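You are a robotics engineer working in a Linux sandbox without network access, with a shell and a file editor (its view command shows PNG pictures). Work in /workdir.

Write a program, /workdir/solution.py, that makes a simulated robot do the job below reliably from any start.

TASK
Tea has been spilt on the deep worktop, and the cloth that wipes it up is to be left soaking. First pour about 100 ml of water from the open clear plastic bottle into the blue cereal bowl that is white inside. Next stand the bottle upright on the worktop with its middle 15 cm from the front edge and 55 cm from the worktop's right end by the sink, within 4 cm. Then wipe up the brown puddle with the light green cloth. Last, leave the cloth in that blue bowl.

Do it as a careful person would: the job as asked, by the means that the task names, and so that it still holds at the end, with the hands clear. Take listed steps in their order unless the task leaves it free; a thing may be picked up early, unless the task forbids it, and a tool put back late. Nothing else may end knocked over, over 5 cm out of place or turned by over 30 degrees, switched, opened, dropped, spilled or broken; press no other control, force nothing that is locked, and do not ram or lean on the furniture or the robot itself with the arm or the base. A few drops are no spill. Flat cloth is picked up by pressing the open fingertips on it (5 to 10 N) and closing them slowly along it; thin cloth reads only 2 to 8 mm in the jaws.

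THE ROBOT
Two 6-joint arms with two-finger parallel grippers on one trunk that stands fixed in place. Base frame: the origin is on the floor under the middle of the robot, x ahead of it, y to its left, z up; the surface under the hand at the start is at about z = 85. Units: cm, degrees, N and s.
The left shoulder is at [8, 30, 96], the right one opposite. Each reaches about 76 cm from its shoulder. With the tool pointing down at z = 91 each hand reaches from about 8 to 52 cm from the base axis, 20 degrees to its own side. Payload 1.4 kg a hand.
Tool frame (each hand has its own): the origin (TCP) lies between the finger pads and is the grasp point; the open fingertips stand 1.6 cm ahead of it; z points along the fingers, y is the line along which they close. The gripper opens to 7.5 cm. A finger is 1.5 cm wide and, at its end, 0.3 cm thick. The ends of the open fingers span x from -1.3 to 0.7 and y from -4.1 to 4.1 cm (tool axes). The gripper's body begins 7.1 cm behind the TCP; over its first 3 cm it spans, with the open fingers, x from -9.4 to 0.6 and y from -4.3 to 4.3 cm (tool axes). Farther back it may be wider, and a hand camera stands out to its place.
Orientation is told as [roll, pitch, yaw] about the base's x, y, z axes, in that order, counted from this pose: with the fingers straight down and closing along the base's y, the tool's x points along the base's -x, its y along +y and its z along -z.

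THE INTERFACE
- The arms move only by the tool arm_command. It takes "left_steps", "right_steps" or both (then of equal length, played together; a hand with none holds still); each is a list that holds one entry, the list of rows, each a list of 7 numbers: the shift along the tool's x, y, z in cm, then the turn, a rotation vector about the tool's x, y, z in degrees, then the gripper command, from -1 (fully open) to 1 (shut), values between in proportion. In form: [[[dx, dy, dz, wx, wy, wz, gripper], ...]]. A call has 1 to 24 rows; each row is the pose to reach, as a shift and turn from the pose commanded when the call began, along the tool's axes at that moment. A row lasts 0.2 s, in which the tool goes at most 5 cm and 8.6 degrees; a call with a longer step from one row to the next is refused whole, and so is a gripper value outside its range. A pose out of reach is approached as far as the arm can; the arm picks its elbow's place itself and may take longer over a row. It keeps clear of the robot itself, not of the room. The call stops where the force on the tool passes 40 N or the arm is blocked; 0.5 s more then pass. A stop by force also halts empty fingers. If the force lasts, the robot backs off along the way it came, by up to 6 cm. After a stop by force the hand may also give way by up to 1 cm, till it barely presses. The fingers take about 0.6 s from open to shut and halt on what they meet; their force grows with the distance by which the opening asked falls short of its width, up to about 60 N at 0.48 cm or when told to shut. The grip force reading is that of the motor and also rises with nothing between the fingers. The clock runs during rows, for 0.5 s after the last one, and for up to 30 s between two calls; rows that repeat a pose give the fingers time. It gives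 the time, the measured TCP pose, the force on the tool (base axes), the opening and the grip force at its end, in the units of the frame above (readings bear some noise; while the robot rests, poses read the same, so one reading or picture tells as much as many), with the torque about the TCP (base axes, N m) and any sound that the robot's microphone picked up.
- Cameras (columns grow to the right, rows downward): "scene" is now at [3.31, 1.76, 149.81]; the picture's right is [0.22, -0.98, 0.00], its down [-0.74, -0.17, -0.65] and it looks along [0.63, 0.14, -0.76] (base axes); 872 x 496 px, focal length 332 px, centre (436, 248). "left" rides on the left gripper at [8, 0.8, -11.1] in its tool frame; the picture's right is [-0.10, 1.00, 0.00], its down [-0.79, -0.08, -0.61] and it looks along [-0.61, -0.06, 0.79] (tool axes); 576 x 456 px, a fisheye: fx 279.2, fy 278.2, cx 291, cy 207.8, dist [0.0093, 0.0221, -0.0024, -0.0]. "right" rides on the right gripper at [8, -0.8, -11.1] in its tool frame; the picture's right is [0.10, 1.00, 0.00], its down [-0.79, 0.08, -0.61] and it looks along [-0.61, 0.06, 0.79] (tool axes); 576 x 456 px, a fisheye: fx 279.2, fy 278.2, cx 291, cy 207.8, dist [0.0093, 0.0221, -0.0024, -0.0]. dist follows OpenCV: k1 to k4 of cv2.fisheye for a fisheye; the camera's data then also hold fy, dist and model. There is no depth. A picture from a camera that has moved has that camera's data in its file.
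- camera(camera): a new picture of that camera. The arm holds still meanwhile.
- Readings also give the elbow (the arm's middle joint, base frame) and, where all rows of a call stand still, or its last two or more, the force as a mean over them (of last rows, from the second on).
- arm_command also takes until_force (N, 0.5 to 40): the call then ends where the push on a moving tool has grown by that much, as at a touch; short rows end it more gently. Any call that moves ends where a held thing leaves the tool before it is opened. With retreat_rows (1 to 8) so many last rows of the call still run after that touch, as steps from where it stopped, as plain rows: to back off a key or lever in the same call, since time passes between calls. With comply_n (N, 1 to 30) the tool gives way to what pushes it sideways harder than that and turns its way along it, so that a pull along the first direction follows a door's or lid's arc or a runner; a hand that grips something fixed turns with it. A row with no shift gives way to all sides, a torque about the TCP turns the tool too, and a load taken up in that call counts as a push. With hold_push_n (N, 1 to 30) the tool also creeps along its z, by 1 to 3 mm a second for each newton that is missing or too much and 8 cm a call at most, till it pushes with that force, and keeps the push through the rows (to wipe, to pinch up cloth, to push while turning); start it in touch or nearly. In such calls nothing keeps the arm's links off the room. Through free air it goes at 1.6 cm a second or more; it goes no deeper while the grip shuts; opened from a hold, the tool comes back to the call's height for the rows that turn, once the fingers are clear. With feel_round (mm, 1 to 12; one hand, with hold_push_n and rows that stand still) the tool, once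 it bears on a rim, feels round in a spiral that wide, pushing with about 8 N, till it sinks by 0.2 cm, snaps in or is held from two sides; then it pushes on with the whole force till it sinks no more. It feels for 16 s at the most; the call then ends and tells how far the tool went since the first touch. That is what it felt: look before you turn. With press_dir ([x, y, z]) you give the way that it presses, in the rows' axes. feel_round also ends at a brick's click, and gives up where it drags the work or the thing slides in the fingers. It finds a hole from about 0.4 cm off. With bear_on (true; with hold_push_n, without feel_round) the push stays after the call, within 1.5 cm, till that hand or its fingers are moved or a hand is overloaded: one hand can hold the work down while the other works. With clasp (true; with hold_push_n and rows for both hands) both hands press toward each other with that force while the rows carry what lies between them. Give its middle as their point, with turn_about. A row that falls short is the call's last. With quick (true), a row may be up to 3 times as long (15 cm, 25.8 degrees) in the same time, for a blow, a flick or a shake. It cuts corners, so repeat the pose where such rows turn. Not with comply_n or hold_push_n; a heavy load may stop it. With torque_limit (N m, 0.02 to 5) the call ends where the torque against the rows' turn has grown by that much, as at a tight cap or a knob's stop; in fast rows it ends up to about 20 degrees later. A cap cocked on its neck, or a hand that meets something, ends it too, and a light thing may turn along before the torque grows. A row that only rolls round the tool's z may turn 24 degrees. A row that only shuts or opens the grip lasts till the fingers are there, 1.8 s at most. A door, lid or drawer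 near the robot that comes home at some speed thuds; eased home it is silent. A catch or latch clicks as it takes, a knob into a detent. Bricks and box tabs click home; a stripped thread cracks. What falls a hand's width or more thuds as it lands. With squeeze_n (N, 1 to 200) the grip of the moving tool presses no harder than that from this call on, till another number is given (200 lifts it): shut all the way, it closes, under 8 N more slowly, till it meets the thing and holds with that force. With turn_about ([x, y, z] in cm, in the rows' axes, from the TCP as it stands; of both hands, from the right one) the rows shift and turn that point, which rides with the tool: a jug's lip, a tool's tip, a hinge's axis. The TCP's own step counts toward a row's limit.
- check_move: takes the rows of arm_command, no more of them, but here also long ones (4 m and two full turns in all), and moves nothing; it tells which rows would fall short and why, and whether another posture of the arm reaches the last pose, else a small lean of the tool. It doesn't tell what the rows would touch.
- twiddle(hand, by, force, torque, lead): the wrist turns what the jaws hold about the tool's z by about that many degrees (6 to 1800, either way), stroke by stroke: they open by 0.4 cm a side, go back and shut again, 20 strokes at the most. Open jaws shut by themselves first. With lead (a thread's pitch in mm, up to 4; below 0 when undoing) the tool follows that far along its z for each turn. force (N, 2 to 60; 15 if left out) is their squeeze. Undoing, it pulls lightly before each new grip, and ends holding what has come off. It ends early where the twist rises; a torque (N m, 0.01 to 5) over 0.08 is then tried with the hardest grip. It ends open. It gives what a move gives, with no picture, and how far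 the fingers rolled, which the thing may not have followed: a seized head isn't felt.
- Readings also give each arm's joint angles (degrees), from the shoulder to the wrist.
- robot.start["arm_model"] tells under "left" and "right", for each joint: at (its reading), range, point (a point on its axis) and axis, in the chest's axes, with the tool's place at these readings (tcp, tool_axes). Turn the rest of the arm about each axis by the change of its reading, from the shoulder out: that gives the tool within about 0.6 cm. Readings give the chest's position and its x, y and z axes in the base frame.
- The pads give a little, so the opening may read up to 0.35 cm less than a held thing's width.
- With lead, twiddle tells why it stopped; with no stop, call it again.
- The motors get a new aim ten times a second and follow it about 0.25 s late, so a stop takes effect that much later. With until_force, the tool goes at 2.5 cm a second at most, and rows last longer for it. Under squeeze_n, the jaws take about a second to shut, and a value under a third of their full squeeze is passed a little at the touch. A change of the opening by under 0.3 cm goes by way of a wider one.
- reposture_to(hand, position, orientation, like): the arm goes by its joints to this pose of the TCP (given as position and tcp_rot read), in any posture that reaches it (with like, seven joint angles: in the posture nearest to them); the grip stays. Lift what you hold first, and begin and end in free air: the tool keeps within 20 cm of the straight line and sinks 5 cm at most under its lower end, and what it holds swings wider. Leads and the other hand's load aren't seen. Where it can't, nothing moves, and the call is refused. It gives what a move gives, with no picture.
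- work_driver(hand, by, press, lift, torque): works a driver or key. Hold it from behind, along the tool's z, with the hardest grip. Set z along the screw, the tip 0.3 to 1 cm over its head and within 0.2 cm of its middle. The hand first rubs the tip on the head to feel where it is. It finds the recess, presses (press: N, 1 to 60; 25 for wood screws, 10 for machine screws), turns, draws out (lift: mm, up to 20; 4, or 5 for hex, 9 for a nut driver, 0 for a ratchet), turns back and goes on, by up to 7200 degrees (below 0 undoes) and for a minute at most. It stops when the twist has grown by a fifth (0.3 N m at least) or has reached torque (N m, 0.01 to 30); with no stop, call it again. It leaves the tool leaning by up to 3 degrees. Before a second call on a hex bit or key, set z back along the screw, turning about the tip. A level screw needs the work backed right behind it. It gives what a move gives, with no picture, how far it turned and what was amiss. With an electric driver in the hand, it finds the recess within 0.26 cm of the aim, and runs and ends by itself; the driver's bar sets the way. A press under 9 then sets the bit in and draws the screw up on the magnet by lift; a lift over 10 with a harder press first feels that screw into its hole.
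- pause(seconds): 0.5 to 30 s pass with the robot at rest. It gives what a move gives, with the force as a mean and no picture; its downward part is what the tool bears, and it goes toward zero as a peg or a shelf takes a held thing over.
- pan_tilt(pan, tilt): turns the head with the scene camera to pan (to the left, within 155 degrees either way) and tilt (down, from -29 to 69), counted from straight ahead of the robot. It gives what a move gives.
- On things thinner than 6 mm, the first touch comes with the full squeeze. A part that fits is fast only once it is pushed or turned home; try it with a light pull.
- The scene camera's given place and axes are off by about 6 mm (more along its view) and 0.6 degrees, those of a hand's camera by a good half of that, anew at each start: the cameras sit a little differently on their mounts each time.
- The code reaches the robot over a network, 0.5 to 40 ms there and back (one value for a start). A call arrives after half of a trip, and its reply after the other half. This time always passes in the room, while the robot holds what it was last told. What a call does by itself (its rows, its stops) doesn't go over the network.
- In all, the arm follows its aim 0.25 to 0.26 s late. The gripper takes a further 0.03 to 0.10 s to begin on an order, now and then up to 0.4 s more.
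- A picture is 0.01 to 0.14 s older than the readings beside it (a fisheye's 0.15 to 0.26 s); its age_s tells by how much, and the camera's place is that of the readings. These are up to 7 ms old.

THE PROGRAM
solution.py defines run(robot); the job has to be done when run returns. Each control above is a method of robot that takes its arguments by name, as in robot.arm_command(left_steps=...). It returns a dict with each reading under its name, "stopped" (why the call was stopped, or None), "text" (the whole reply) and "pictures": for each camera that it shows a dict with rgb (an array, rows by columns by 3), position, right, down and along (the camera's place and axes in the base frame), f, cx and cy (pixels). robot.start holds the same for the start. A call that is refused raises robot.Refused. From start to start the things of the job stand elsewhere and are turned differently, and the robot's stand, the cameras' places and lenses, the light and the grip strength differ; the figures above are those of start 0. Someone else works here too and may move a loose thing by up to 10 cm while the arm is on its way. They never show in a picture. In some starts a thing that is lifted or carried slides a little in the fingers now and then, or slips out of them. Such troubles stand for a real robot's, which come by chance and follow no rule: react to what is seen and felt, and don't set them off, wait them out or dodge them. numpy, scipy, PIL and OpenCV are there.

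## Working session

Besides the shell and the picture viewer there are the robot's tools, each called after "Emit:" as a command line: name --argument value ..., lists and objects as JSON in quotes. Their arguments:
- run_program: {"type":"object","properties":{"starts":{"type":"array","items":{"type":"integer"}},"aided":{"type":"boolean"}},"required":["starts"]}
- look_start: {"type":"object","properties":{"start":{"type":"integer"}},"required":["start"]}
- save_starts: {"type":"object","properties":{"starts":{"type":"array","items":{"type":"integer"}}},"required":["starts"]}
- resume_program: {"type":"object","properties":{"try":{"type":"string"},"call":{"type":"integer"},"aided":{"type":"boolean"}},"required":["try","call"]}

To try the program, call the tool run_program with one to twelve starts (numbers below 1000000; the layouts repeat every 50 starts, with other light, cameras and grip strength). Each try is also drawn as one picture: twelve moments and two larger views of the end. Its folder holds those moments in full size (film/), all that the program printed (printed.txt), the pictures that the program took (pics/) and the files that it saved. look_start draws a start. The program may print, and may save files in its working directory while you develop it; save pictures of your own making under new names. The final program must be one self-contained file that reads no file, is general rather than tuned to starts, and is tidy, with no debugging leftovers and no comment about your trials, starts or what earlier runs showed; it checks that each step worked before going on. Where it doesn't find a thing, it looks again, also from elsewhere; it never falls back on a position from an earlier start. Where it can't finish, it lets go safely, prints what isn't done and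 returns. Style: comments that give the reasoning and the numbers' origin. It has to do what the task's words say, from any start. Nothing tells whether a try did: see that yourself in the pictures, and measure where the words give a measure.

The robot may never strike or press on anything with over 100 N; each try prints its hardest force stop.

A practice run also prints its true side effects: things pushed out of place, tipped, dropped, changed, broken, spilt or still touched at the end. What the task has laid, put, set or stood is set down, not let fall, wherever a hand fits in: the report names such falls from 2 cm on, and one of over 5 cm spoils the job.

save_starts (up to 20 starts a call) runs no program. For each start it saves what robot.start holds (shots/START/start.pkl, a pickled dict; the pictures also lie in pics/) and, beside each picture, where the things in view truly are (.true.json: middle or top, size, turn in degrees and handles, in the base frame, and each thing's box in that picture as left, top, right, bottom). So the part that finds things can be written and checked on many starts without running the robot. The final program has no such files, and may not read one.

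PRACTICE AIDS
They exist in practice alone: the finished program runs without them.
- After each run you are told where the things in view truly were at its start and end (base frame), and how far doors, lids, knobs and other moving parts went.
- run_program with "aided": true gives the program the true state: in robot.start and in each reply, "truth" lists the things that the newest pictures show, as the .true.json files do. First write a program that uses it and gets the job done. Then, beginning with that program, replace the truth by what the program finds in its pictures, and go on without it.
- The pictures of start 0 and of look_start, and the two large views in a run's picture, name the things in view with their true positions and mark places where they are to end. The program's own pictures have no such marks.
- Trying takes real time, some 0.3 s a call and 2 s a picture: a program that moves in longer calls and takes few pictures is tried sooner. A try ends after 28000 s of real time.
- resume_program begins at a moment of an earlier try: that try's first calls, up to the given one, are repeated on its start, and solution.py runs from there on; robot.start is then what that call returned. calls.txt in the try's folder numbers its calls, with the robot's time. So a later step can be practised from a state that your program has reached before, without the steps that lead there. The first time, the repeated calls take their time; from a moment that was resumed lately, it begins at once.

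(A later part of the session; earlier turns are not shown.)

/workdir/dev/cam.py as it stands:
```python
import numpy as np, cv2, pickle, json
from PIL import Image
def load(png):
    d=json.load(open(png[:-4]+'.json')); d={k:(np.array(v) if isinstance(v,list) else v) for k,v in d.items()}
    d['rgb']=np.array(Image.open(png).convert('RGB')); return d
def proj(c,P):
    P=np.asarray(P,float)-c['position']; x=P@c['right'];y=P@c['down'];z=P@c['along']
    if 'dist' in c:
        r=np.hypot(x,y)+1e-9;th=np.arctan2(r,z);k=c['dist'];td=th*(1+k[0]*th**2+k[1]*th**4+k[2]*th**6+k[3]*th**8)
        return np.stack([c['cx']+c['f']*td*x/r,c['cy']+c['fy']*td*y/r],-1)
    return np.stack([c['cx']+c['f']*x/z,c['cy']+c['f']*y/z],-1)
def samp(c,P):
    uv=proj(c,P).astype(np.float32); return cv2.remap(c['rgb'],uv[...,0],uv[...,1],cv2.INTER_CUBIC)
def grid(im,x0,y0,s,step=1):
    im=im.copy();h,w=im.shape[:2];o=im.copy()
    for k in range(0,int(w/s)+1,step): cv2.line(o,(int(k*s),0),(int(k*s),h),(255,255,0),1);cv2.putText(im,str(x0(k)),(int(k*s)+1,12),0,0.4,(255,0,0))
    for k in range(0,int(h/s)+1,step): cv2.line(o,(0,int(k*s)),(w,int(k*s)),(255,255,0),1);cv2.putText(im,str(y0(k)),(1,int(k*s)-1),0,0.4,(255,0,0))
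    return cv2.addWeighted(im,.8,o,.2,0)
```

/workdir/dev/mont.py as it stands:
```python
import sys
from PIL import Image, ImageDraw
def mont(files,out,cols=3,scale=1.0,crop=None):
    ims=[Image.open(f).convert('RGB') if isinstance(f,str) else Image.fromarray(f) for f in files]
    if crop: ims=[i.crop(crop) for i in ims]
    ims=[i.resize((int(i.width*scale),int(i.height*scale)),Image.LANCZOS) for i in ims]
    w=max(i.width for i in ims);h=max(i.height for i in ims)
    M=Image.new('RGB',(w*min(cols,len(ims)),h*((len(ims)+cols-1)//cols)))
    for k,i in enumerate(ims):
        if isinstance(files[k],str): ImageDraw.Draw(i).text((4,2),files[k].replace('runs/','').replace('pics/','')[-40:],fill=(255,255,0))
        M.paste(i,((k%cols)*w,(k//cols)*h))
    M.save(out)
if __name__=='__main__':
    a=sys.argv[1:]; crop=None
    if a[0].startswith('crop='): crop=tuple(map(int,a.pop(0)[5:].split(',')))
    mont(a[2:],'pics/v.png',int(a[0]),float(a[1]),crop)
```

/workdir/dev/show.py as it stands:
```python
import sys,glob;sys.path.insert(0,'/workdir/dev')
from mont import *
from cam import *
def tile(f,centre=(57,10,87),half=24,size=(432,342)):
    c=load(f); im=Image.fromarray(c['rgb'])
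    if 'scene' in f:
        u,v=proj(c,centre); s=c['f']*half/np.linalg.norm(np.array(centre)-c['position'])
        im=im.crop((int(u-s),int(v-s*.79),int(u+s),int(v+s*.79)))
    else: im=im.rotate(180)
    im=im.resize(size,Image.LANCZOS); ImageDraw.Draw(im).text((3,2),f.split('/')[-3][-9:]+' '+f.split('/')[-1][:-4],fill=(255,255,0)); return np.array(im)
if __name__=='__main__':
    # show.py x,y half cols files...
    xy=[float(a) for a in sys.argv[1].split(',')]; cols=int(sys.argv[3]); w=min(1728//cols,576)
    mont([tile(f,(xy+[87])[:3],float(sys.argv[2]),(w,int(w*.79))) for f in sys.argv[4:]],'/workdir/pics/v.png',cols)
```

```bash
cd /workdir; cat runs/008_start0/out.txt | sed 's/array//g; s/  */ /g' | grep -v 'pic scene (.water.*light.*XX' | cut -c1-150 | sed "s/('light', \[62.8, 14.9, 86.2\], None)//; s/('water', \[45.7, -25.1, 95.6\], 0)//"; python3 dev/show.py 52,8 22 4 $(ls runs/008_start0/pics/*.png | tail -16)
```

```text
[1] t=1.0 l p [34.26 29.94 93.47] lean 1 err [ 0.58 -0.01 -0.09] [-0. -0.3 -0.2] F 0.0 w 7.49 2s
[2] t=1.9 r p [ 34.11 -30.13 93.44] lean 1 err [ 0.28 -0.04 -0.04] [-0. -0.2 -0.1] F 0.0 w 7.49 1s
[3] t=4.4 r p [ 36.04 -28.93 99.15] lean 70 err [0.05 0.04 0.15] [ 0. 0.3 -0.1] F 0.0 w 7.49 3s
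[4] t=5.7 l p [34.03 40. 97.53] lean 14 err [-0.17 -0.24 -0.47] [-0.1 1.4 -0.3] F 0.0 w 7.49 2s
 [6] pic scene ('water', [54.9, -15.7, 95.6], 0) 
 [8] pic scene ('water', [54.9, -15.7, 95.6], 0) 
 [10] pic scene ('water', [54.9, -15.7, 95.6], 0) 
 [12] pic scene ('water', [54.9, -15.7, 95.6], 0) 
 head_mount [ 0.32 -0.14 -0.09 -0.28 -0.87 1.06]
 [13] pic scene ('water', [54.9, -15.7, 95.6], 0) 
 find_bottle_place [ 44.84 -25.38]
 [15] pic scene ('water', [54.9, -15.7, 95.6], 0) 
 find_bottle [ 55.37 -15.85]
 [16] pic scene ('water', [54.9, -15.7, 95.6], 0) 
 find_bowl [50.93 -1.58]
[17] t=15.4 r p [ 39.66 -20.34 97.19] lean 69 err [-0.33 -0.08 -0.31] [-0. 0.6 -0.4] F 0.0 w 7.49 2s
 [18] pic scene ('water', [54.9, -15.7, 95.6], 0) 
 find_bottle [ 55.33 -15.83]
 [20] pic right ('water', [54.9, -15.7, 95.6], 0) 
 fit_label [ 55.2 -15.23 86.25 -0.04 -0.01 1. 0.72]
 slack right [-0.04 0.04 0.04 1.82 0.36 -0.01]
[21] t=18.3 r p [ 46.33 -18.1 94.31] lean 69 err [-0.45 -0.18 -0.2 ] [-0.2 0.8 -0.1] F 0.0 w 7.49 3s
[22] t=19.2 r p [ 46.88 -17.9 94.47] lean 70 err [ 0.1 0.01 -0.03] [ 0.1 -0.4 -0.1] F 0.0 w 7.49 1s
 [24] pic right ('water', [54.9, -15.7, 95.6], 0) 
 fit_label [ 54.51 -15.65 85.13 -0.01 -0.01 1. 0.74]
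 slack right [-0.04 0.03 0.02 2.12 0.26 -0.16]
[25] t=21.5 r p [ 50.26 -16.85 94.83] lean 71 err [0.27 0.11 0.33] [ 0.3 -1.1 0.1] F 0.0 w 7.49 2s
[26] t=22.4 r p [ 50.02 -16.91 94.35] lean 70 err [ 0.04 0.05 -0.15] [-0.1 0.2 0.1] F 0.0 w 7.49 2s
 [28] pic right ('water', [54.9, -15.7, 95.6], 0) 
 fit_label [ 54.68 -15.56 85.13 -0.02 0. 1. 0.75]
 slack right [-0.06 0.04 0.03 2.37 0.32 0.11]
[29] t=24.9 r p [ 54.37 -15.61 94.37] lean 70 err [-0.1 -0.03 -0.13] [ 0.1 0.2 -0.1] F 0.0 w 7.49 3s
[30] t=26.2 r p [ 54.43 -15.74 94.37] lean 70 err [-0.04 -0.16 -0.13] [-0.2 0.2 -0.4] F 0.0 w 6.02 3s
 [32] pic right ('water', [54.9, -15.7, 95.7], 0) 
 fit_label None
 hold [0. 0. 0.] [-0.94 -0. -0.35]
[33] t=28.9 r p [ 54.64 -15.66 94.85] lean 70 err [ 0.17 -0.08 -0.66] [-0.2 0.3 -0.2] F 4.3 w 6.02 4s
[34] t=30.2 r p [ 54.74 -15.62 97.61] lean 69 err [ 0.26 -0.04 -0.9 ] [-0.3 0.7 -0.1] F 4.3 w 6.02 4s
 [36] pic right ('water', [55.1, -15.5, 98.6], 1) 
 fit_label [ 54.5 -15.53 88.3 0.04 -0. 1. 0.54]
 hold [-0.21 0.02 0.08] [-0.95 -0.02 -0.32]
[37] t=32.9 r p [ 51.78 -16.56 104.04] lean 71 err [ 0.32 -0.09 -0.78] [ 0.3 0.8 -0.2] F 4.3 w 6.02 4s
 [38] pic scene ('water', [52.1, -16.4, 105.1], 1) 
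 find_bowl [50.91 -1.6 ]
[39] t=34.5 r p [ 54.83 -15.63 104.97] lean 72 err [-0.08 0.03 0.14] [ 0.3 -0.4 -0.4] F 4.3 w 6.02 3s
[40] t=37.8 r p [ 58.62 -13.65 103.21] lean 82 err [ 0.25 -0.01 0.48] [ 0.8 0. -0.1] F 4.3 w 6.02 6s
 [42] pic right ('water', [58.4, -12.8, 103.8], 62) 
 fit_label [ 62.92 -20.8 98.75 -0.45 0.75 0.48 0.69]
 hold [-0.05 -0.06 0. ] [-0.95 -0.01 -0.3 ]
 [43] pic scene ('water', [58.4, -12.8, 103.8], 62) 
 find_bowl [50.93 -1.56]
[44] t=40.1 r p [ 58.73 -13.53 102.46] lean 84 err [ 0.33 -0.07 0.64] [ 1. -0.1 -0.2] F 4.3 w 6.02 6s
[45] t=41.1 r p [ 58.39 -13.37 101.77] lean 84 err [-0.01 0.08 -0.05] [0.1 0.1 0.2] F 4.3 w 6.02 10s
[46] t=42.0 r p [ 58.41 -13.3 101.13] lean 85 err [ 0.01 0.16 -0.14] [0.1 0. 0.2] F 4.3 w 6.02 9s
 [47] pic scene ('water', [58.2, -12.5, 101.5], 73) 
 water_in 0
[48] t=43.1 r p [ 58.37 -13.36 101.07] lean 86 err [-0.03 0.11 -0.05] [-0. -0.1 0.1] F 4.3 w 6.02 10s
 [49] pic scene ('water', [58.1, -12.5, 101.5], 74) 
 water_in 0
[50] t=44.2 r p [ 58.38 -13.36 100.92] lean 86 err [-0.02 0.1 -0.06] [0.2 0.1 0.2] F 4.3 w 6.02 9s
 [51] pic scene ('water', [58.1, -12.5, 101.3], 75) 
 water_in 0
[52] t=45.4 r p [ 58.41 -13.34 100.89] lean 86 err [ 0.01 0.13 -0.04] [ 0.2 -0. 0.1] F 4.3 w 6.02 10s
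 [53] pic scene ('water', [58.1, -12.5, 101.2], 76) 
 water_in 0
[54] t=46.5 r p [ 58.31 -13.38 100.79] lean 86 err [-0.09 0.09 -0.14] [ 0.1 -0. 0.2] F 4.3 w 6.02 11s
 [55] pic scene ('water', [58.0, -12.6, 101.1], 77) 
 water_in 0
[56] t=47.6 r p [ 58.36 -13.36 100.76] lean 87 err [-0.05 0.11 -0.17] [-0.1 -0.2 0.1] F 4.3 w 6.02 13s
 [57] pic scene ('water', [58.1, -12.5, 101.1], 79) 
 water_in 0
[58] t=48.8 r p [ 58.31 -13.37 100.76] lean 87 err [-0.09 0.1 -0.17] [-0.1 0.1 -0.1] F 4.3 w 6.02 17s
 [59] pic scene ('water', [58.0, -12.5, 101.1], 79) 
 water_in 0
[60] t=50.0 r p [ 58.39 -13.4 100.99] lean 87 err [-0.01 0.07 0.06] [-0.1 -0.3 0. ] F 4.3 w 6.02 16s
 [61] pic scene ('water', [58.1, -12.5, 101.3], 81) 
 water_in 0
[62] t=51.1 r p [ 58.31 -13.36 101.05] lean 88 err [-0.09 0.11 0.12] [-0. -0.4 0.1] F 4.3 w 6.02 19s
 [63] pic scene ('water', [58.0, -12.6, 101.3], 82) 
 water_in 13
 [65] pic scene ('water', [58.0, -12.6, 101.3], 82) 
 water_in 22
 [67] pic scene ('water', [58.0, -12.6, 101.3], 82) 
 water_in 32
 [69] pic scene ('water', [58.0, -12.5, 101.3], 82) 
 water_in 34
 [71] pic scene ('water', [58.0, -12.5, 101.3], 82) 
 water_in 45
 [73] pic scene ('water', [58.0, -12.5, 101.3], 82) 
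 water_in 47
 [75] pic scene ('water', [58.0, -12.5, 101.3], 82) 
 water_in 56
 [77] pic scene ('water', [58.0, -12.5, 101.3], 82) 
 water_in 58
 [79] pic scene ('water', [58.0, -12.5, 101.3], 82) 
 water_in 61
[80] t=60.4 r p [ 58.35 -13.36 101.17] lean 89 err [-0.06 0.11 0.23] [ 0.2 -0.7 0.2] F 3.7 w 6.02 38s
 [81] pic scene ('water', [58.1, -12.5, 101.5], 83) 
 water_in 63
[82] t=61.6 r p [ 58.37 -13.36 101.05] lean 89 err [-0.04 0.11 0.11] [ 0.1 -0.5 0.2] F 3.7 w 6.02 31s
 [83] pic scene ('water', [58.1, -12.5, 101.3], 84) 
 water_in 76
 [85] pic scene ('water', [58.1, -12.5, 101.3], 84) 
 water_in 77
 [87] pic scene ('water', [58.1, -12.5, 101.2], 84) 
 water_in 79
[88] t=64.8 r p [ 58.34 -13.39 101.03] lean 89 err [-0.07 0.08 0.09] [-0.1 -0.4 0.1] F 3.5 w 6.02 25s
 [89] pic scene ('water', [58.0, -12.6, 101.3], 85) 
 water_in 95
[90] t=66.3 r p [ 58.24 -13.13 101. ] lean 81 err [-0.15 0.32 -1.71] [-1. 1. 0.2] F 3.4 w 6.02 26s
 [91] pic scene ('water', [58.0, -12.1, 101.5], 63) 
 water_in 107
 [93] pic right ('water', [58.0, -12.1, 101.5], 63) 
 fit_label [ 62.79 -20.18 96.68 -0.48 0.75 0.46 0.68]
 hold [-0.09 -0.08 0.01] [-0.95 -0.01 -0.31]
 [94] pic scene ('water', [58.0, -12.1, 101.5], 63) 
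 find_bowl [50.92 -1.56]
[95] t=70.7 r p [ 55.03 -15.4 103.19] lean 70 err [ 0.12 0.26 -1.63] [-1.3 0.7 0.6] F 3.3 w 6.02 9s
[96] t=73.4 r p [ 45.31 -25.11 104.46] lean 72 err [ 0.51 0.2 -0.46] [-0.9 -0.1 0.5] F 3.3 w 6.02 8s
 [98] pic right ('water', [45.6, -24.8, 105.6], 2) 
 fit_label [ 45.4 -25.21 95.02 0. 0.01 1. 0.57]
 hold [-0.13 -0. 0.06] [-0.95 -0.01 -0.31]
[99] t=76.2 r p [ 44.78 -25.29 97.03] lean 72 err [ 0.04 0.11 -0.36] [-0.6 0.1 0.5] F 3.3 w 6.02 5s
 [101] pic right ('water', [45.1, -25.0, 98.3], 2) 
 fit_label [ 44.84 -25.32 87.66 0. 0.01 1. 0.54]
 hold [-0.12 0.05 0.03] [-0.95 -0.01 -0.31]
[102] t=79.1 r p [ 44.91 -25.26 94.51] lean 73 err [0.13 0.18 0.12] [-0.6 -0.7 0.5] F 3.3 w 6.02 4s
[103] t=80.6 r p [ 44.91 -25.21 94.35] lean 73 err [ 0.13 0.24 -0.04] [-0.6 -0.7 0.6] F -1.0 w 6.02 5s
[104] t=81.5 r p [ 44.92 -25.19 94.37] lean 73 err [ 0.15 0.25 -0.02] [-0.5 -0.8 0.5] F 0.0 w 6.02 3s
[105] t=83.6 r p [ 44.9 -25.18 94.41] lean 73 err [0.13 0.26 0.02] [-0.5 -0.8 0.5] F 0.0 w 7.49 5s
[106] t=85.5 r p [ 33.07 -26.79 95.73] lean 72 err [ 0.25 0.03 -0.16] [-0.7 0.1 0.5] F 0.0 w 7.49 3s
[107] t=87.5 r p [ 32.04 -44.79 97.91] lean 68 err [ 0.05 0.23 -1.09] [0. 1.7 1.1] F 0.0 w 7.49 5s
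 [108] pic scene  
 find_bottle [ 46.18 -25.27]
 [109] pic scene  
 find_puddle (([46.17, 15.14]), 54)
[110] t=90.3 l p [45.84 15.43 96.84] lean 35 err [-0.33 0.29 -0.16] [0. 0.7 0.3] F 0.0 w 7.49 4s
 [112] pic left  
 slack left [-0.03 0.08 0.06 -0.68 0.45 -0.49]
 [113] pic scene  
 find_cloth (([63.09, 10.93]), 48)
 [114] pic scene  
 find_bowl [50.91 -1.54]
[115] t=93.0 l p [55.21 13.27 97.04] lean 36 err [-0.29 -0.2 0.34] [ 0.2 -0.3 -0.3] F 0.0 w 7.49 2s
[116] t=94.1 l p [61.22 11.43 92.14] lean 36 err [ 0.04 -0.13 0.44] [ 0.2 -0.4 -0.1] F 0.0 w 7.49 1s
 [118] pic left  
 find_cloth (([63.48, 15.07]), 154)
PRINT Setback: the cloth has been moved.
[119] t=96.3 l p [61.25 11.44 92.15] lean 36 err [ 0.06 -0.12 0.45] [ 0.2 -0.4 -0.1] F 0.0 w 7.49 1s
[120] t=97.4 l p [ 58.22 12.44 100.06] lean 33 err [-0.12 -0.07 0.36] [-0.1 -0.8 -0.2] F 0.0 w 7.49 2s
[121] t=100.5 l p [34.41 40.38 97.93] lean 15 err [ 0.21 0.14 -0.07] [ 0.1 -0.1 0.1] F 0.0 w 7.49 6s
 [122] pic scene  
 find_cloth (([63.16, 15.23]), 148)
 [123] pic scene  
 find_bowl [50.91 -1.58]
[124] t=103.6 l p [55.58 17.48 97.04] lean 32 err [0.16 0.25 0.34] [ 0.1 -0.3 0.4] F 0.0 w 7.49 5s
[125] t=104.8 l p [61.28 15.93 92.09] lean 32 err [0.05 0.21 0.39] [ 0. -0.5 0.3] F 0.0 w 7.49 2s
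 [127] pic left  
 find_cloth (([63.39, 14.75]), 156)
[128] t=106.9 l p [63.03 15.5 89.15] lean 32 err [-0.13 0.28 0.45] [ 0.1 -0.1 0.4] F 0.0 w 7.49 3s
[129] t=108.6 l p [62.8 15.44 87.23] lean 32 err [-0.37 0.21 0.53] [0. 0.3 0.1] F -7.0 w 7.49 13s
[130] t=113.8 l p [63.04 14.89 87.24] lean 32 err [-0.12 -0.33 0.54] [-0.9 -0.2 -0.4] F -7.0 w 1.5 52s
 [131] pic scene  ('light', [63.0, 14.3, 86.6], None)
 find_bowl [50.91 -1.58]
[132] t=119.2 l p [48.09 10.63 87.43] lean 29 err [ 2.22 -0.82 0.73] [-1.5 -5. 1.8] F -5.0 w 1.47 83s
[133] t=123.3 l p [43.85 10.35 87.45] lean 25 err [0.98 1.85 0.75] [ 2.2 -1.8 4. ] F -5.0 w 1.44 63s
[134] t=127.0 l p [47.94 33.51 88.77] lean 24 err [-0.24 -0.63 0.07] [-0.6 0. -3.1] F 0.0 w 1.4 41s
 [135] pic scene  ('light', [47.7, 32.6, 87.4], None)
 [136] pic scene  ('light', [47.7, 32.6, 87.4], None)
 find_bowl [50.91 -1.58]
[137] t=129.6 l p [ 48.16 33.61 106.99] lean 30 err [-0.01 -0.53 -0.01] [-0.1 0.2 -2.8] F 0.0 w 1.4 25s
 [138] pic scene  ('light', [48.1, 33.0, 105.2], None)
 [140] pic left  ('light', [48.1, 33.0, 105.2], None)
[141] t=134.8 l p [ 51.23 -0.88 107.05] lean 42 err [0.31 0.71 0.05] [-0.4 0.2 3. ] F 0.0 w 1.4 44s
 [142] pic scene  ('light', [51.4, -1.5, 105.1], None)
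 [144] pic left  ('light', [51.4, -1.5, 105.1], None)
[145] t=139.3 l p [51.15 -1.19 90.57] lean 31 err [0.23 0.39 0.57] [-0.4 -0.7 2.6] F 0.0 w 1.4 44s
 [146] pic scene  ('light', [51.1, -1.5, 88.9], None)
 [148] pic left  ('light', [51.1, -1.5, 88.9], None)
[149] t=142.1 l p [50.99 -1.32 90.22] lean 31 err [0.08 0.27 0.22] [-0.2 -0.5 0.3] F 0.0 w 4.87 15s
[150] t=144.2 l p [51.08 -1.44 99.9 ] lean 39 err [ 0.17 0.15 -1.1 ] [0.5 0.9 0.2] F 0.0 w 4.87 13s
[151] t=147.9 l p [34.3 40.08 97.98] lean 15 err [ 0.1 -0.16 -0.02] [ 0.2 -0.2 0.1] F 0.0 w 4.87 6s
 [152] pic scene  ('light', [50.9, -1.4, 88.9], None)
```

View /workdir/pics/v.png

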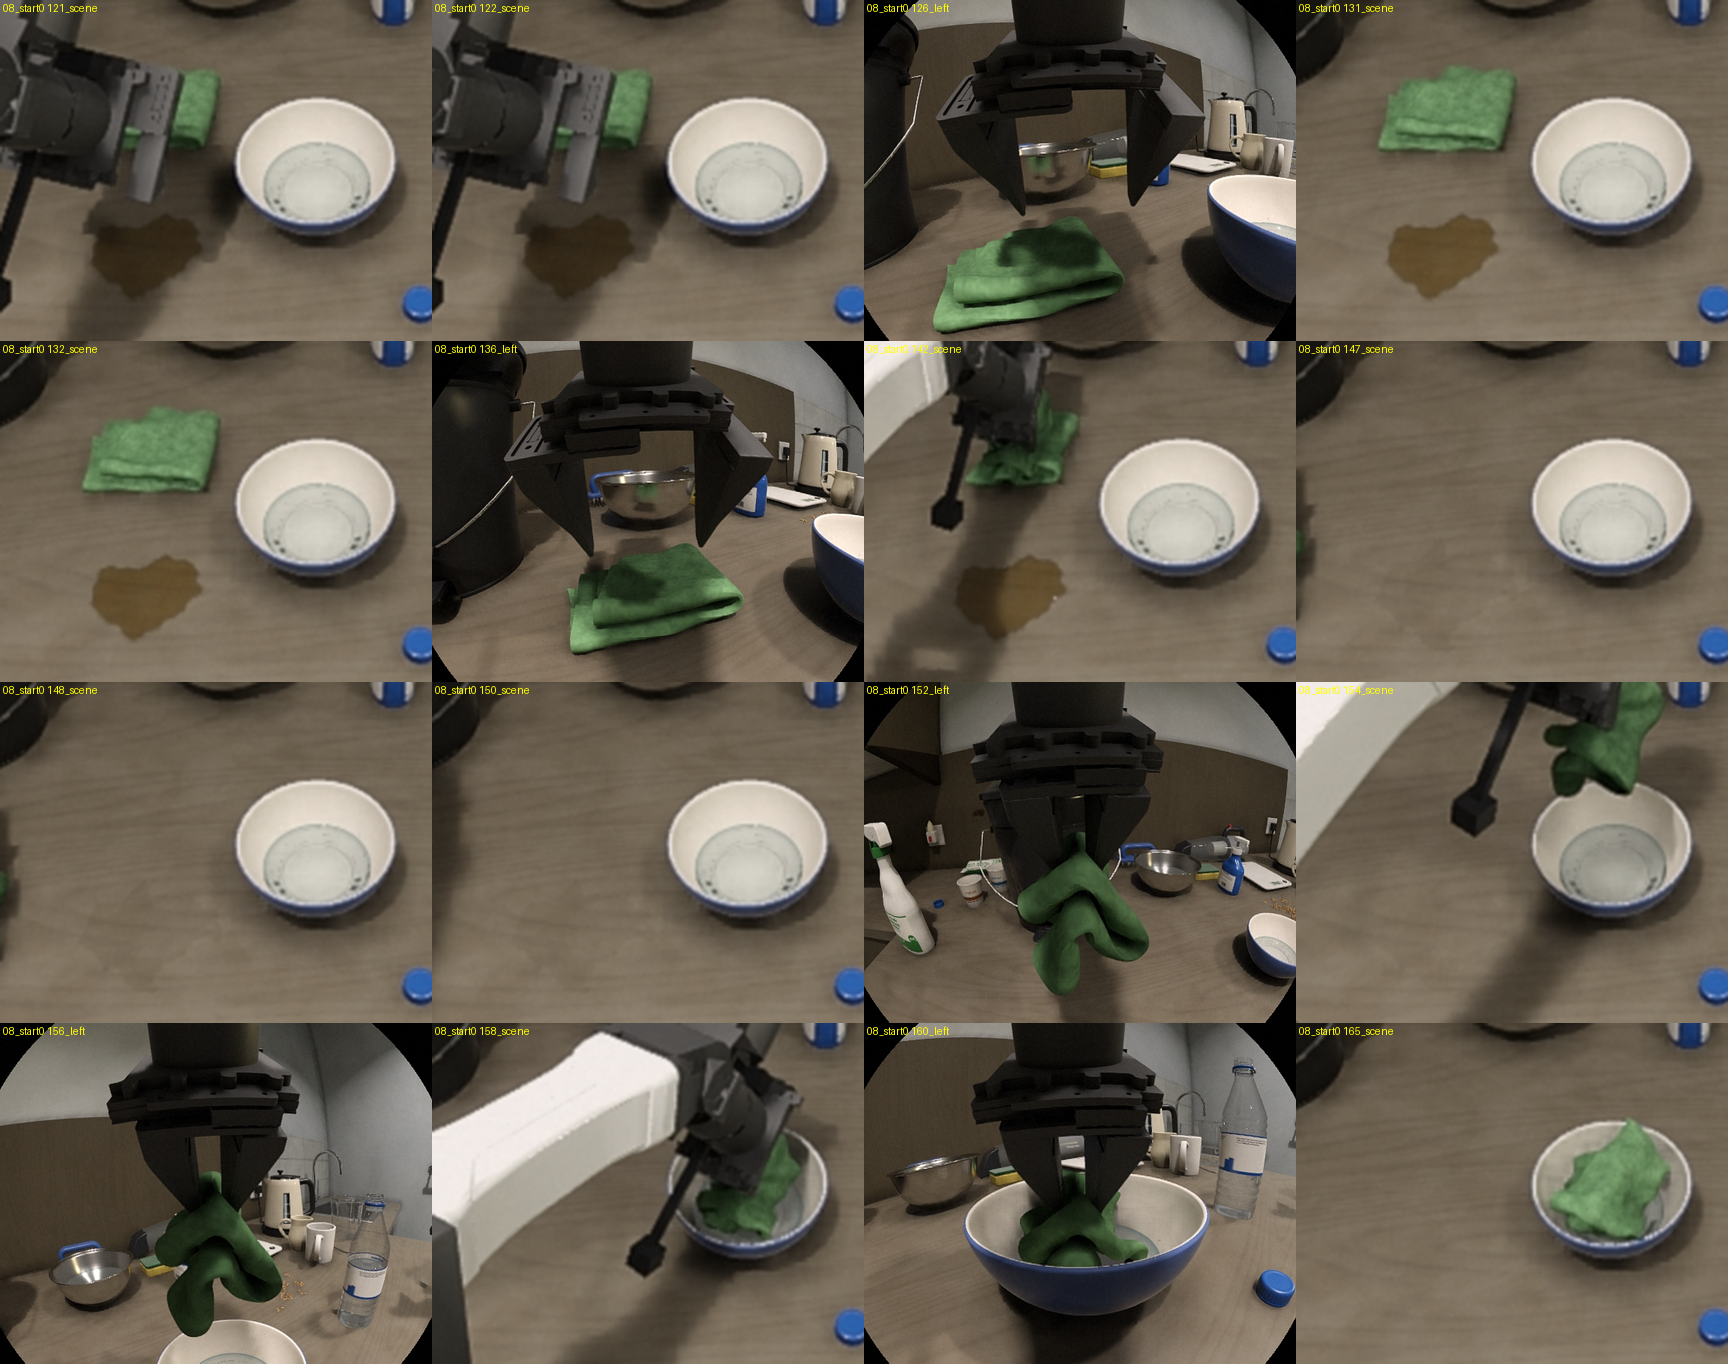

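```bash
cd /workdir && cat > dev/o.sh <<'E'
#!/bin/sh
sed "s/array//g; s/  */ /g; s/\[ /[/g; s/ \]/]/g; s/, None)/)/; s/pic //" runs/$1/out.txt
E
chmod +x dev/o.sh; dev/o.sh 008_start3 | sed "s/('water[^)]*)//" | tail -32; echo; dev/o.sh 008_start30 | sed "s/('light[^)]*)//" | sed -n 14,50p; echo;  dev/o.sh 008_start9 | sed "s/('light[^)]*)//" | sed -n 14,32p; grep -h 'water_in' runs/008_start3/out.txt | tr -d '\n' | sed 's/ *water_in//g'; echo; grep -h 'water_in' runs/008_start30/out.txt | tr -d '\n' | sed 's/ *water_in//g'; python3 dev/show.py 65,-5 26 4 $(ls runs/008_start3/pics/*left.png | tail -3) $(ls runs/008_start30/pics/*right.png | sed -n 2,6p) $(ls runs/008_start9/pics/*right.png | sed -n 2,5p)
```

```text
 slack left [-0.17 0.24 0.23 1.49 1.23 -0.65]
 [113] scene  ('light', [72.8, 9.9, 86.2])
 find_cloth (([72.92, 5.49]), 38)
 [114] scene  ('light', [72.8, 9.9, 86.2])
 find_bowl [68.37 -9.45]
[115] t=94.9 l p [60.86 10.41 97.39] lean 46 err [-0.02 -0.02 0.69] [-0.3 -0.8 -0.2] F 0.0 w 7.49 2s
[116] t=96.0 l p [66.79 8.25 92.83] lean 47 err [0.25 -0.16 1.13] [-0.5 -1.6 -0.2] F 0.0 w 7.49 2s
[117] t=96.9 l p [65.86 8.69 89.82] lean 42 err [-0.68 0.28 -1.88] [1. 2.6 -0.1] F 0.0 w 7.49 2s
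[118] t=97.8 l p [67. 8.32 93.09] lean 47 err [0.47 -0.09 1.39] [-0.6 -1.6 0.2] F 0.0 w 7.49 1s
 [120] left  ('light', [72.8, 9.9, 86.2])
 find_cloth (([76.65, 9.32]), 251)
PRINT Setback: the cloth has been moved.
[121] t=100.0 l p [67.07 8.27 93.31] lean 47 err [0.54 -0.14 1.61] [-0.7 -1.8 0.1] F 0.0 w 7.49 2s
[122] t=101.2 l p [64.2 9.26 100.52] lean 47 err [0.49 -0.16 0.82] [-0.6 -1.4 0.1] F 0.0 w 7.49 2s
[123] t=104.7 l p [35.08 40.38 98.56] lean 16 err [0.9 0.12 0.56] [0.6 -1.2 0.4] F 0.0 w 7.49 5s
 [124] scene  ('light', [72.8, 9.9, 86.2])
 find_cloth (([73.34, 10.22]), 152)
 [125] scene  ('light', [72.8, 9.9, 86.2])
 find_bowl [68.37 -9.45]
[126] t=108.4 l p [62.37 14.07 97.88] lean 46 err [0.47 0.14 1.18] [-0.6 -1.3 0.9] F 0.0 w 7.49 7s
[127] t=109.5 l p [68.16 12.41 93.5] lean 48 err [0.49 0.13 1.8] [-1. -2.5 0.9] F 0.0 w 7.49 2s
[128] t=110.5 l p [67.33 12.41 90.47] lean 43 err [-0.34 0.13 -1.23] [0.6 1.8 -0.1] F 0.0 w 7.49 2s
[129] t=111.4 l p [68.03 12.24 92.24] lean 46 err [0.36 -0.03 0.54] [-0. -0.7 0.] F 0.0 w 7.49 3s
 [131] left  ('light', [72.8, 9.9, 86.2])
 find_cloth (([76.33, 8.15]), 264)
[132] t=113.5 l p [69.78 11.65 89.8] lean 48 err [0.19 -0.08 1.1] [-0.2 -1.1 -0.1] F 0.0 w 7.49 4s
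[133] t=115.3 l p [69.94 11.57 87.73] lean 47 err [0.34 -0.15 1.03] [-0.6 -1.5 -0.2] F -7.0 w 7.49 14s
[134] t=116.4 l p [70.59 11.13 88.07] lean 49 err [1. -0.6 1.37] [-2.1 -3.2 -0.4] F -7.0 w 5.41 10s
PRINT Setback: stopped in row 3 (left hand): the force on the tool passed its limit at 40 N (the readings are from after the stop); the commanded pose is now the measured one.
[135] t=118.0 l p [70.27 11.12 88.21] lean 48 err [-0.31 -0.01 0.14] [0.4 0.4 -0.3] F 0.0 w 7.49 13s
[136] t=119.2 l p [67.89 12.03 98.51] lean 50 err [0.18 0.06 2.44] [-0.6 -2. -0.4] F 0.0 w 7.49 5s
[137] t=122.7 l p [34.99 40.48 100.09] lean 16 err [0.81 0.22 2.09] [0.7 -0.8 -0.5] F 0.0 w 7.49 7s

 [16] scene ('water', [63.8, -15.3, 95.6], 0) 
 find_bowl [69.04 4.57]
[17] t=16.1 r p [48.67 -19.47 97.3] lean 70 err [-0.39 -0.29 -0.2] [-0.2 0.5 -0.5] F 0.0 w 7.5 3s
 [18] scene ('water', [63.8, -15.3, 95.6], 0) 
 find_bottle [64.54 -15.26]
 [20] right ('water', [63.8, -15.3, 95.6], 0) 
 fit_label [63.76 -14.53 86.04 -0.01 -0.04 1. 0.59]
 slack right [-0.02 0.04 0.04 1.46 0.35 -0.95]
[21] t=19.1 r p [55.15 -17.35 94.43] lean 69 err [-0.38 -0.18 -0.08] [-0.2 0.6 -0.2] F 0.0 w 7.5 2s
[22] t=20.0 r p [55.53 -17.17 94.46] lean 70 err [-0.01 -0. -0.04] [-0. 0.1 0.] F 0.0 w 7.5 1s
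 [24] right ('water', [63.8, -15.3, 95.6], 0) 
 fit_label [63.22 -15.27 85.09 0.01 -0.01 1. 0.64]
 slack right [0. 0.07 0.07 1.5 0.18 -0.9]
[25] t=22.4 r p [59.2 -16.24 94.91] lean 71 err [0.24 0.15 0.4] [0.4 -1.1 0.1] F 0.0 w 7.5 2s
[26] t=23.3 r p [58.97 -16.34 94.51] lean 70 err [0.01 0.04 -0.] [-0. 0. -0.] F 0.0 w 7.5 3s
 [28] right ('water', [63.8, -15.3, 95.6], 0) 
 fit_label [63.16 -15.38 85.02 0.03 -0.01 1. 0.61]
 slack right [0.03 0.11 0.1 1.33 0.05 -0.98]
[29] t=25.9 r p [63.33 -15.3 94.56] lean 70 err [-0.09 0.13 0.04] [0.1 -0.3 0.2] F 0.0 w 7.5 2s
[30] t=27.0 r p [63.34 -15.44 94.53] lean 70 err [-0.09 -0. 0.01] [-0. 0.2 -0.1] F 0.0 w 6.0 3s
 [32] right ('water', [63.8, -15.2, 95.7], 0) 
 fit_label None
 hold [0. 0. 0.] [-0.94 0. -0.35]
[33] t=29.8 r p [63.48 -15.35 95.03] lean 70 err [0.06 0.09 -0.49] [0.1 0.2 0.1] F 4.3 w 6.0 5s
[34] t=31.1 r p [63.53 -15.34 97.19] lean 69 err [0.1 0.09 -1.33] [-0.2 1.2 0.1] F 4.3 w 6.0 4s
 [36] right ('water', [63.9, -15.1, 98.0], 2) 
 fit_label None
 hold [0. 0. 0.] [-0.94 0. -0.35]
[37] t=33.8 r p [60.8 -16.08 103.76] lean 69 err [0.29 0.08 -1.24] [-0.1 0.9 0.2] F 4.3 w 5.96 4s
 [38] scene ('water', [61.1, -15.9, 104.5], 1) 
 find_bowl [69.02 4.57]
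[39] t=35.9 r p [72.25 -9.61 105.52] lean 71 err [0. 0.02 0.52] [0.2 -0.8 -0.2] F 4.3 w 5.96 4s
[40] t=39.4 r p [75.88 -7.77 102.66] lean 80 err [0.12 -0.07 -0.13] [0.7 0.4 0.4] F 4.3 w 5.9 7s
 [42] right ('water', [75.6, -7.0, 102.8], 61) 
 fit_label [79.82 -15.11 97.99 -0.41 0.77 0.5 0.62]
 hold [0.04 -0.09 0.03] [-0.94 -0.02 -0.33]
 [43] scene ('water', [75.6, -7.0, 102.8], 61) 

 [16] scene ('water', [70.3, -18.4, 95.6], 0) 
 find_bowl [55.66 -11.21]
[17] t=16.7 r p [56.6 -25.34 97.64] lean 70 err [-0.16 0.14 0.14] [0.1 0. -0.3] F 0.0 w 7.49 3s
 [18] scene ('water', [70.3, -18.4, 95.6], 0) 
 find_bottle [71.12 -18.46]
 [20] right ('water', [70.3, -18.4, 95.6], 0) 
 fit_label [70.23 -17.93 82.02 0.07 -0.03 1. 0.49]
 slack right [-0.01 -0.13 -0.16 -4.53 0.07 -0.59]
[21] t=19.9 r p [64.96 -22. 94.81] lean 70 err [-0.24 -0.09 0.33] [-0.1 -0.6 0.3] F 0.0 w 7.49 2s
[22] t=20.9 r p [65.3 -21.97 94.51] lean 70 err [0.1 -0.05 0.03] [-0.1 -0.1 0.] F 0.0 w 7.49 1s
 [24] right ('water', [70.3, -18.4, 95.6], 0) 
 fit_label [72.62 -18.06 85.02 -0.01 -0.01 1. 0.52]
 slack right [-0.04 -0.15 -0.16 -4.4 0.21 -0.45]
[25] t=23.2 r p [68.46 -20.3 94.62] lean 70 err [0.01 -0.04 0.14] [0.2 0. -0.2] F 0.0 w 7.49 2s
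 [27] right ('water', [70.3, -18.4, 95.6], 0) 
 fit_label None
PRINT Setback: the bottle is no longer in front of the hand.
[28] t=26.9 r p [52.95 -27.92 95.8] lean 70 err [0.67 0.25 -0.17] [0.2 0.4 -0.6] F 0.0 w 7.49 5s
[29] t=29.3 r p [32.24 -45.13 99.59] lean 70 err [0.25 -0.11 0.59] [-0.1 -0.3 0.] F 0.0 w 7.49 4s
 0 0 0 0 0 0 0 0 0 13 20 40 44 48 53 64 71 79 87 88 92 105 125
 0 0 0 0 0 0 0 13 16 28 39 47 43 53 58 80 90 104 114
```

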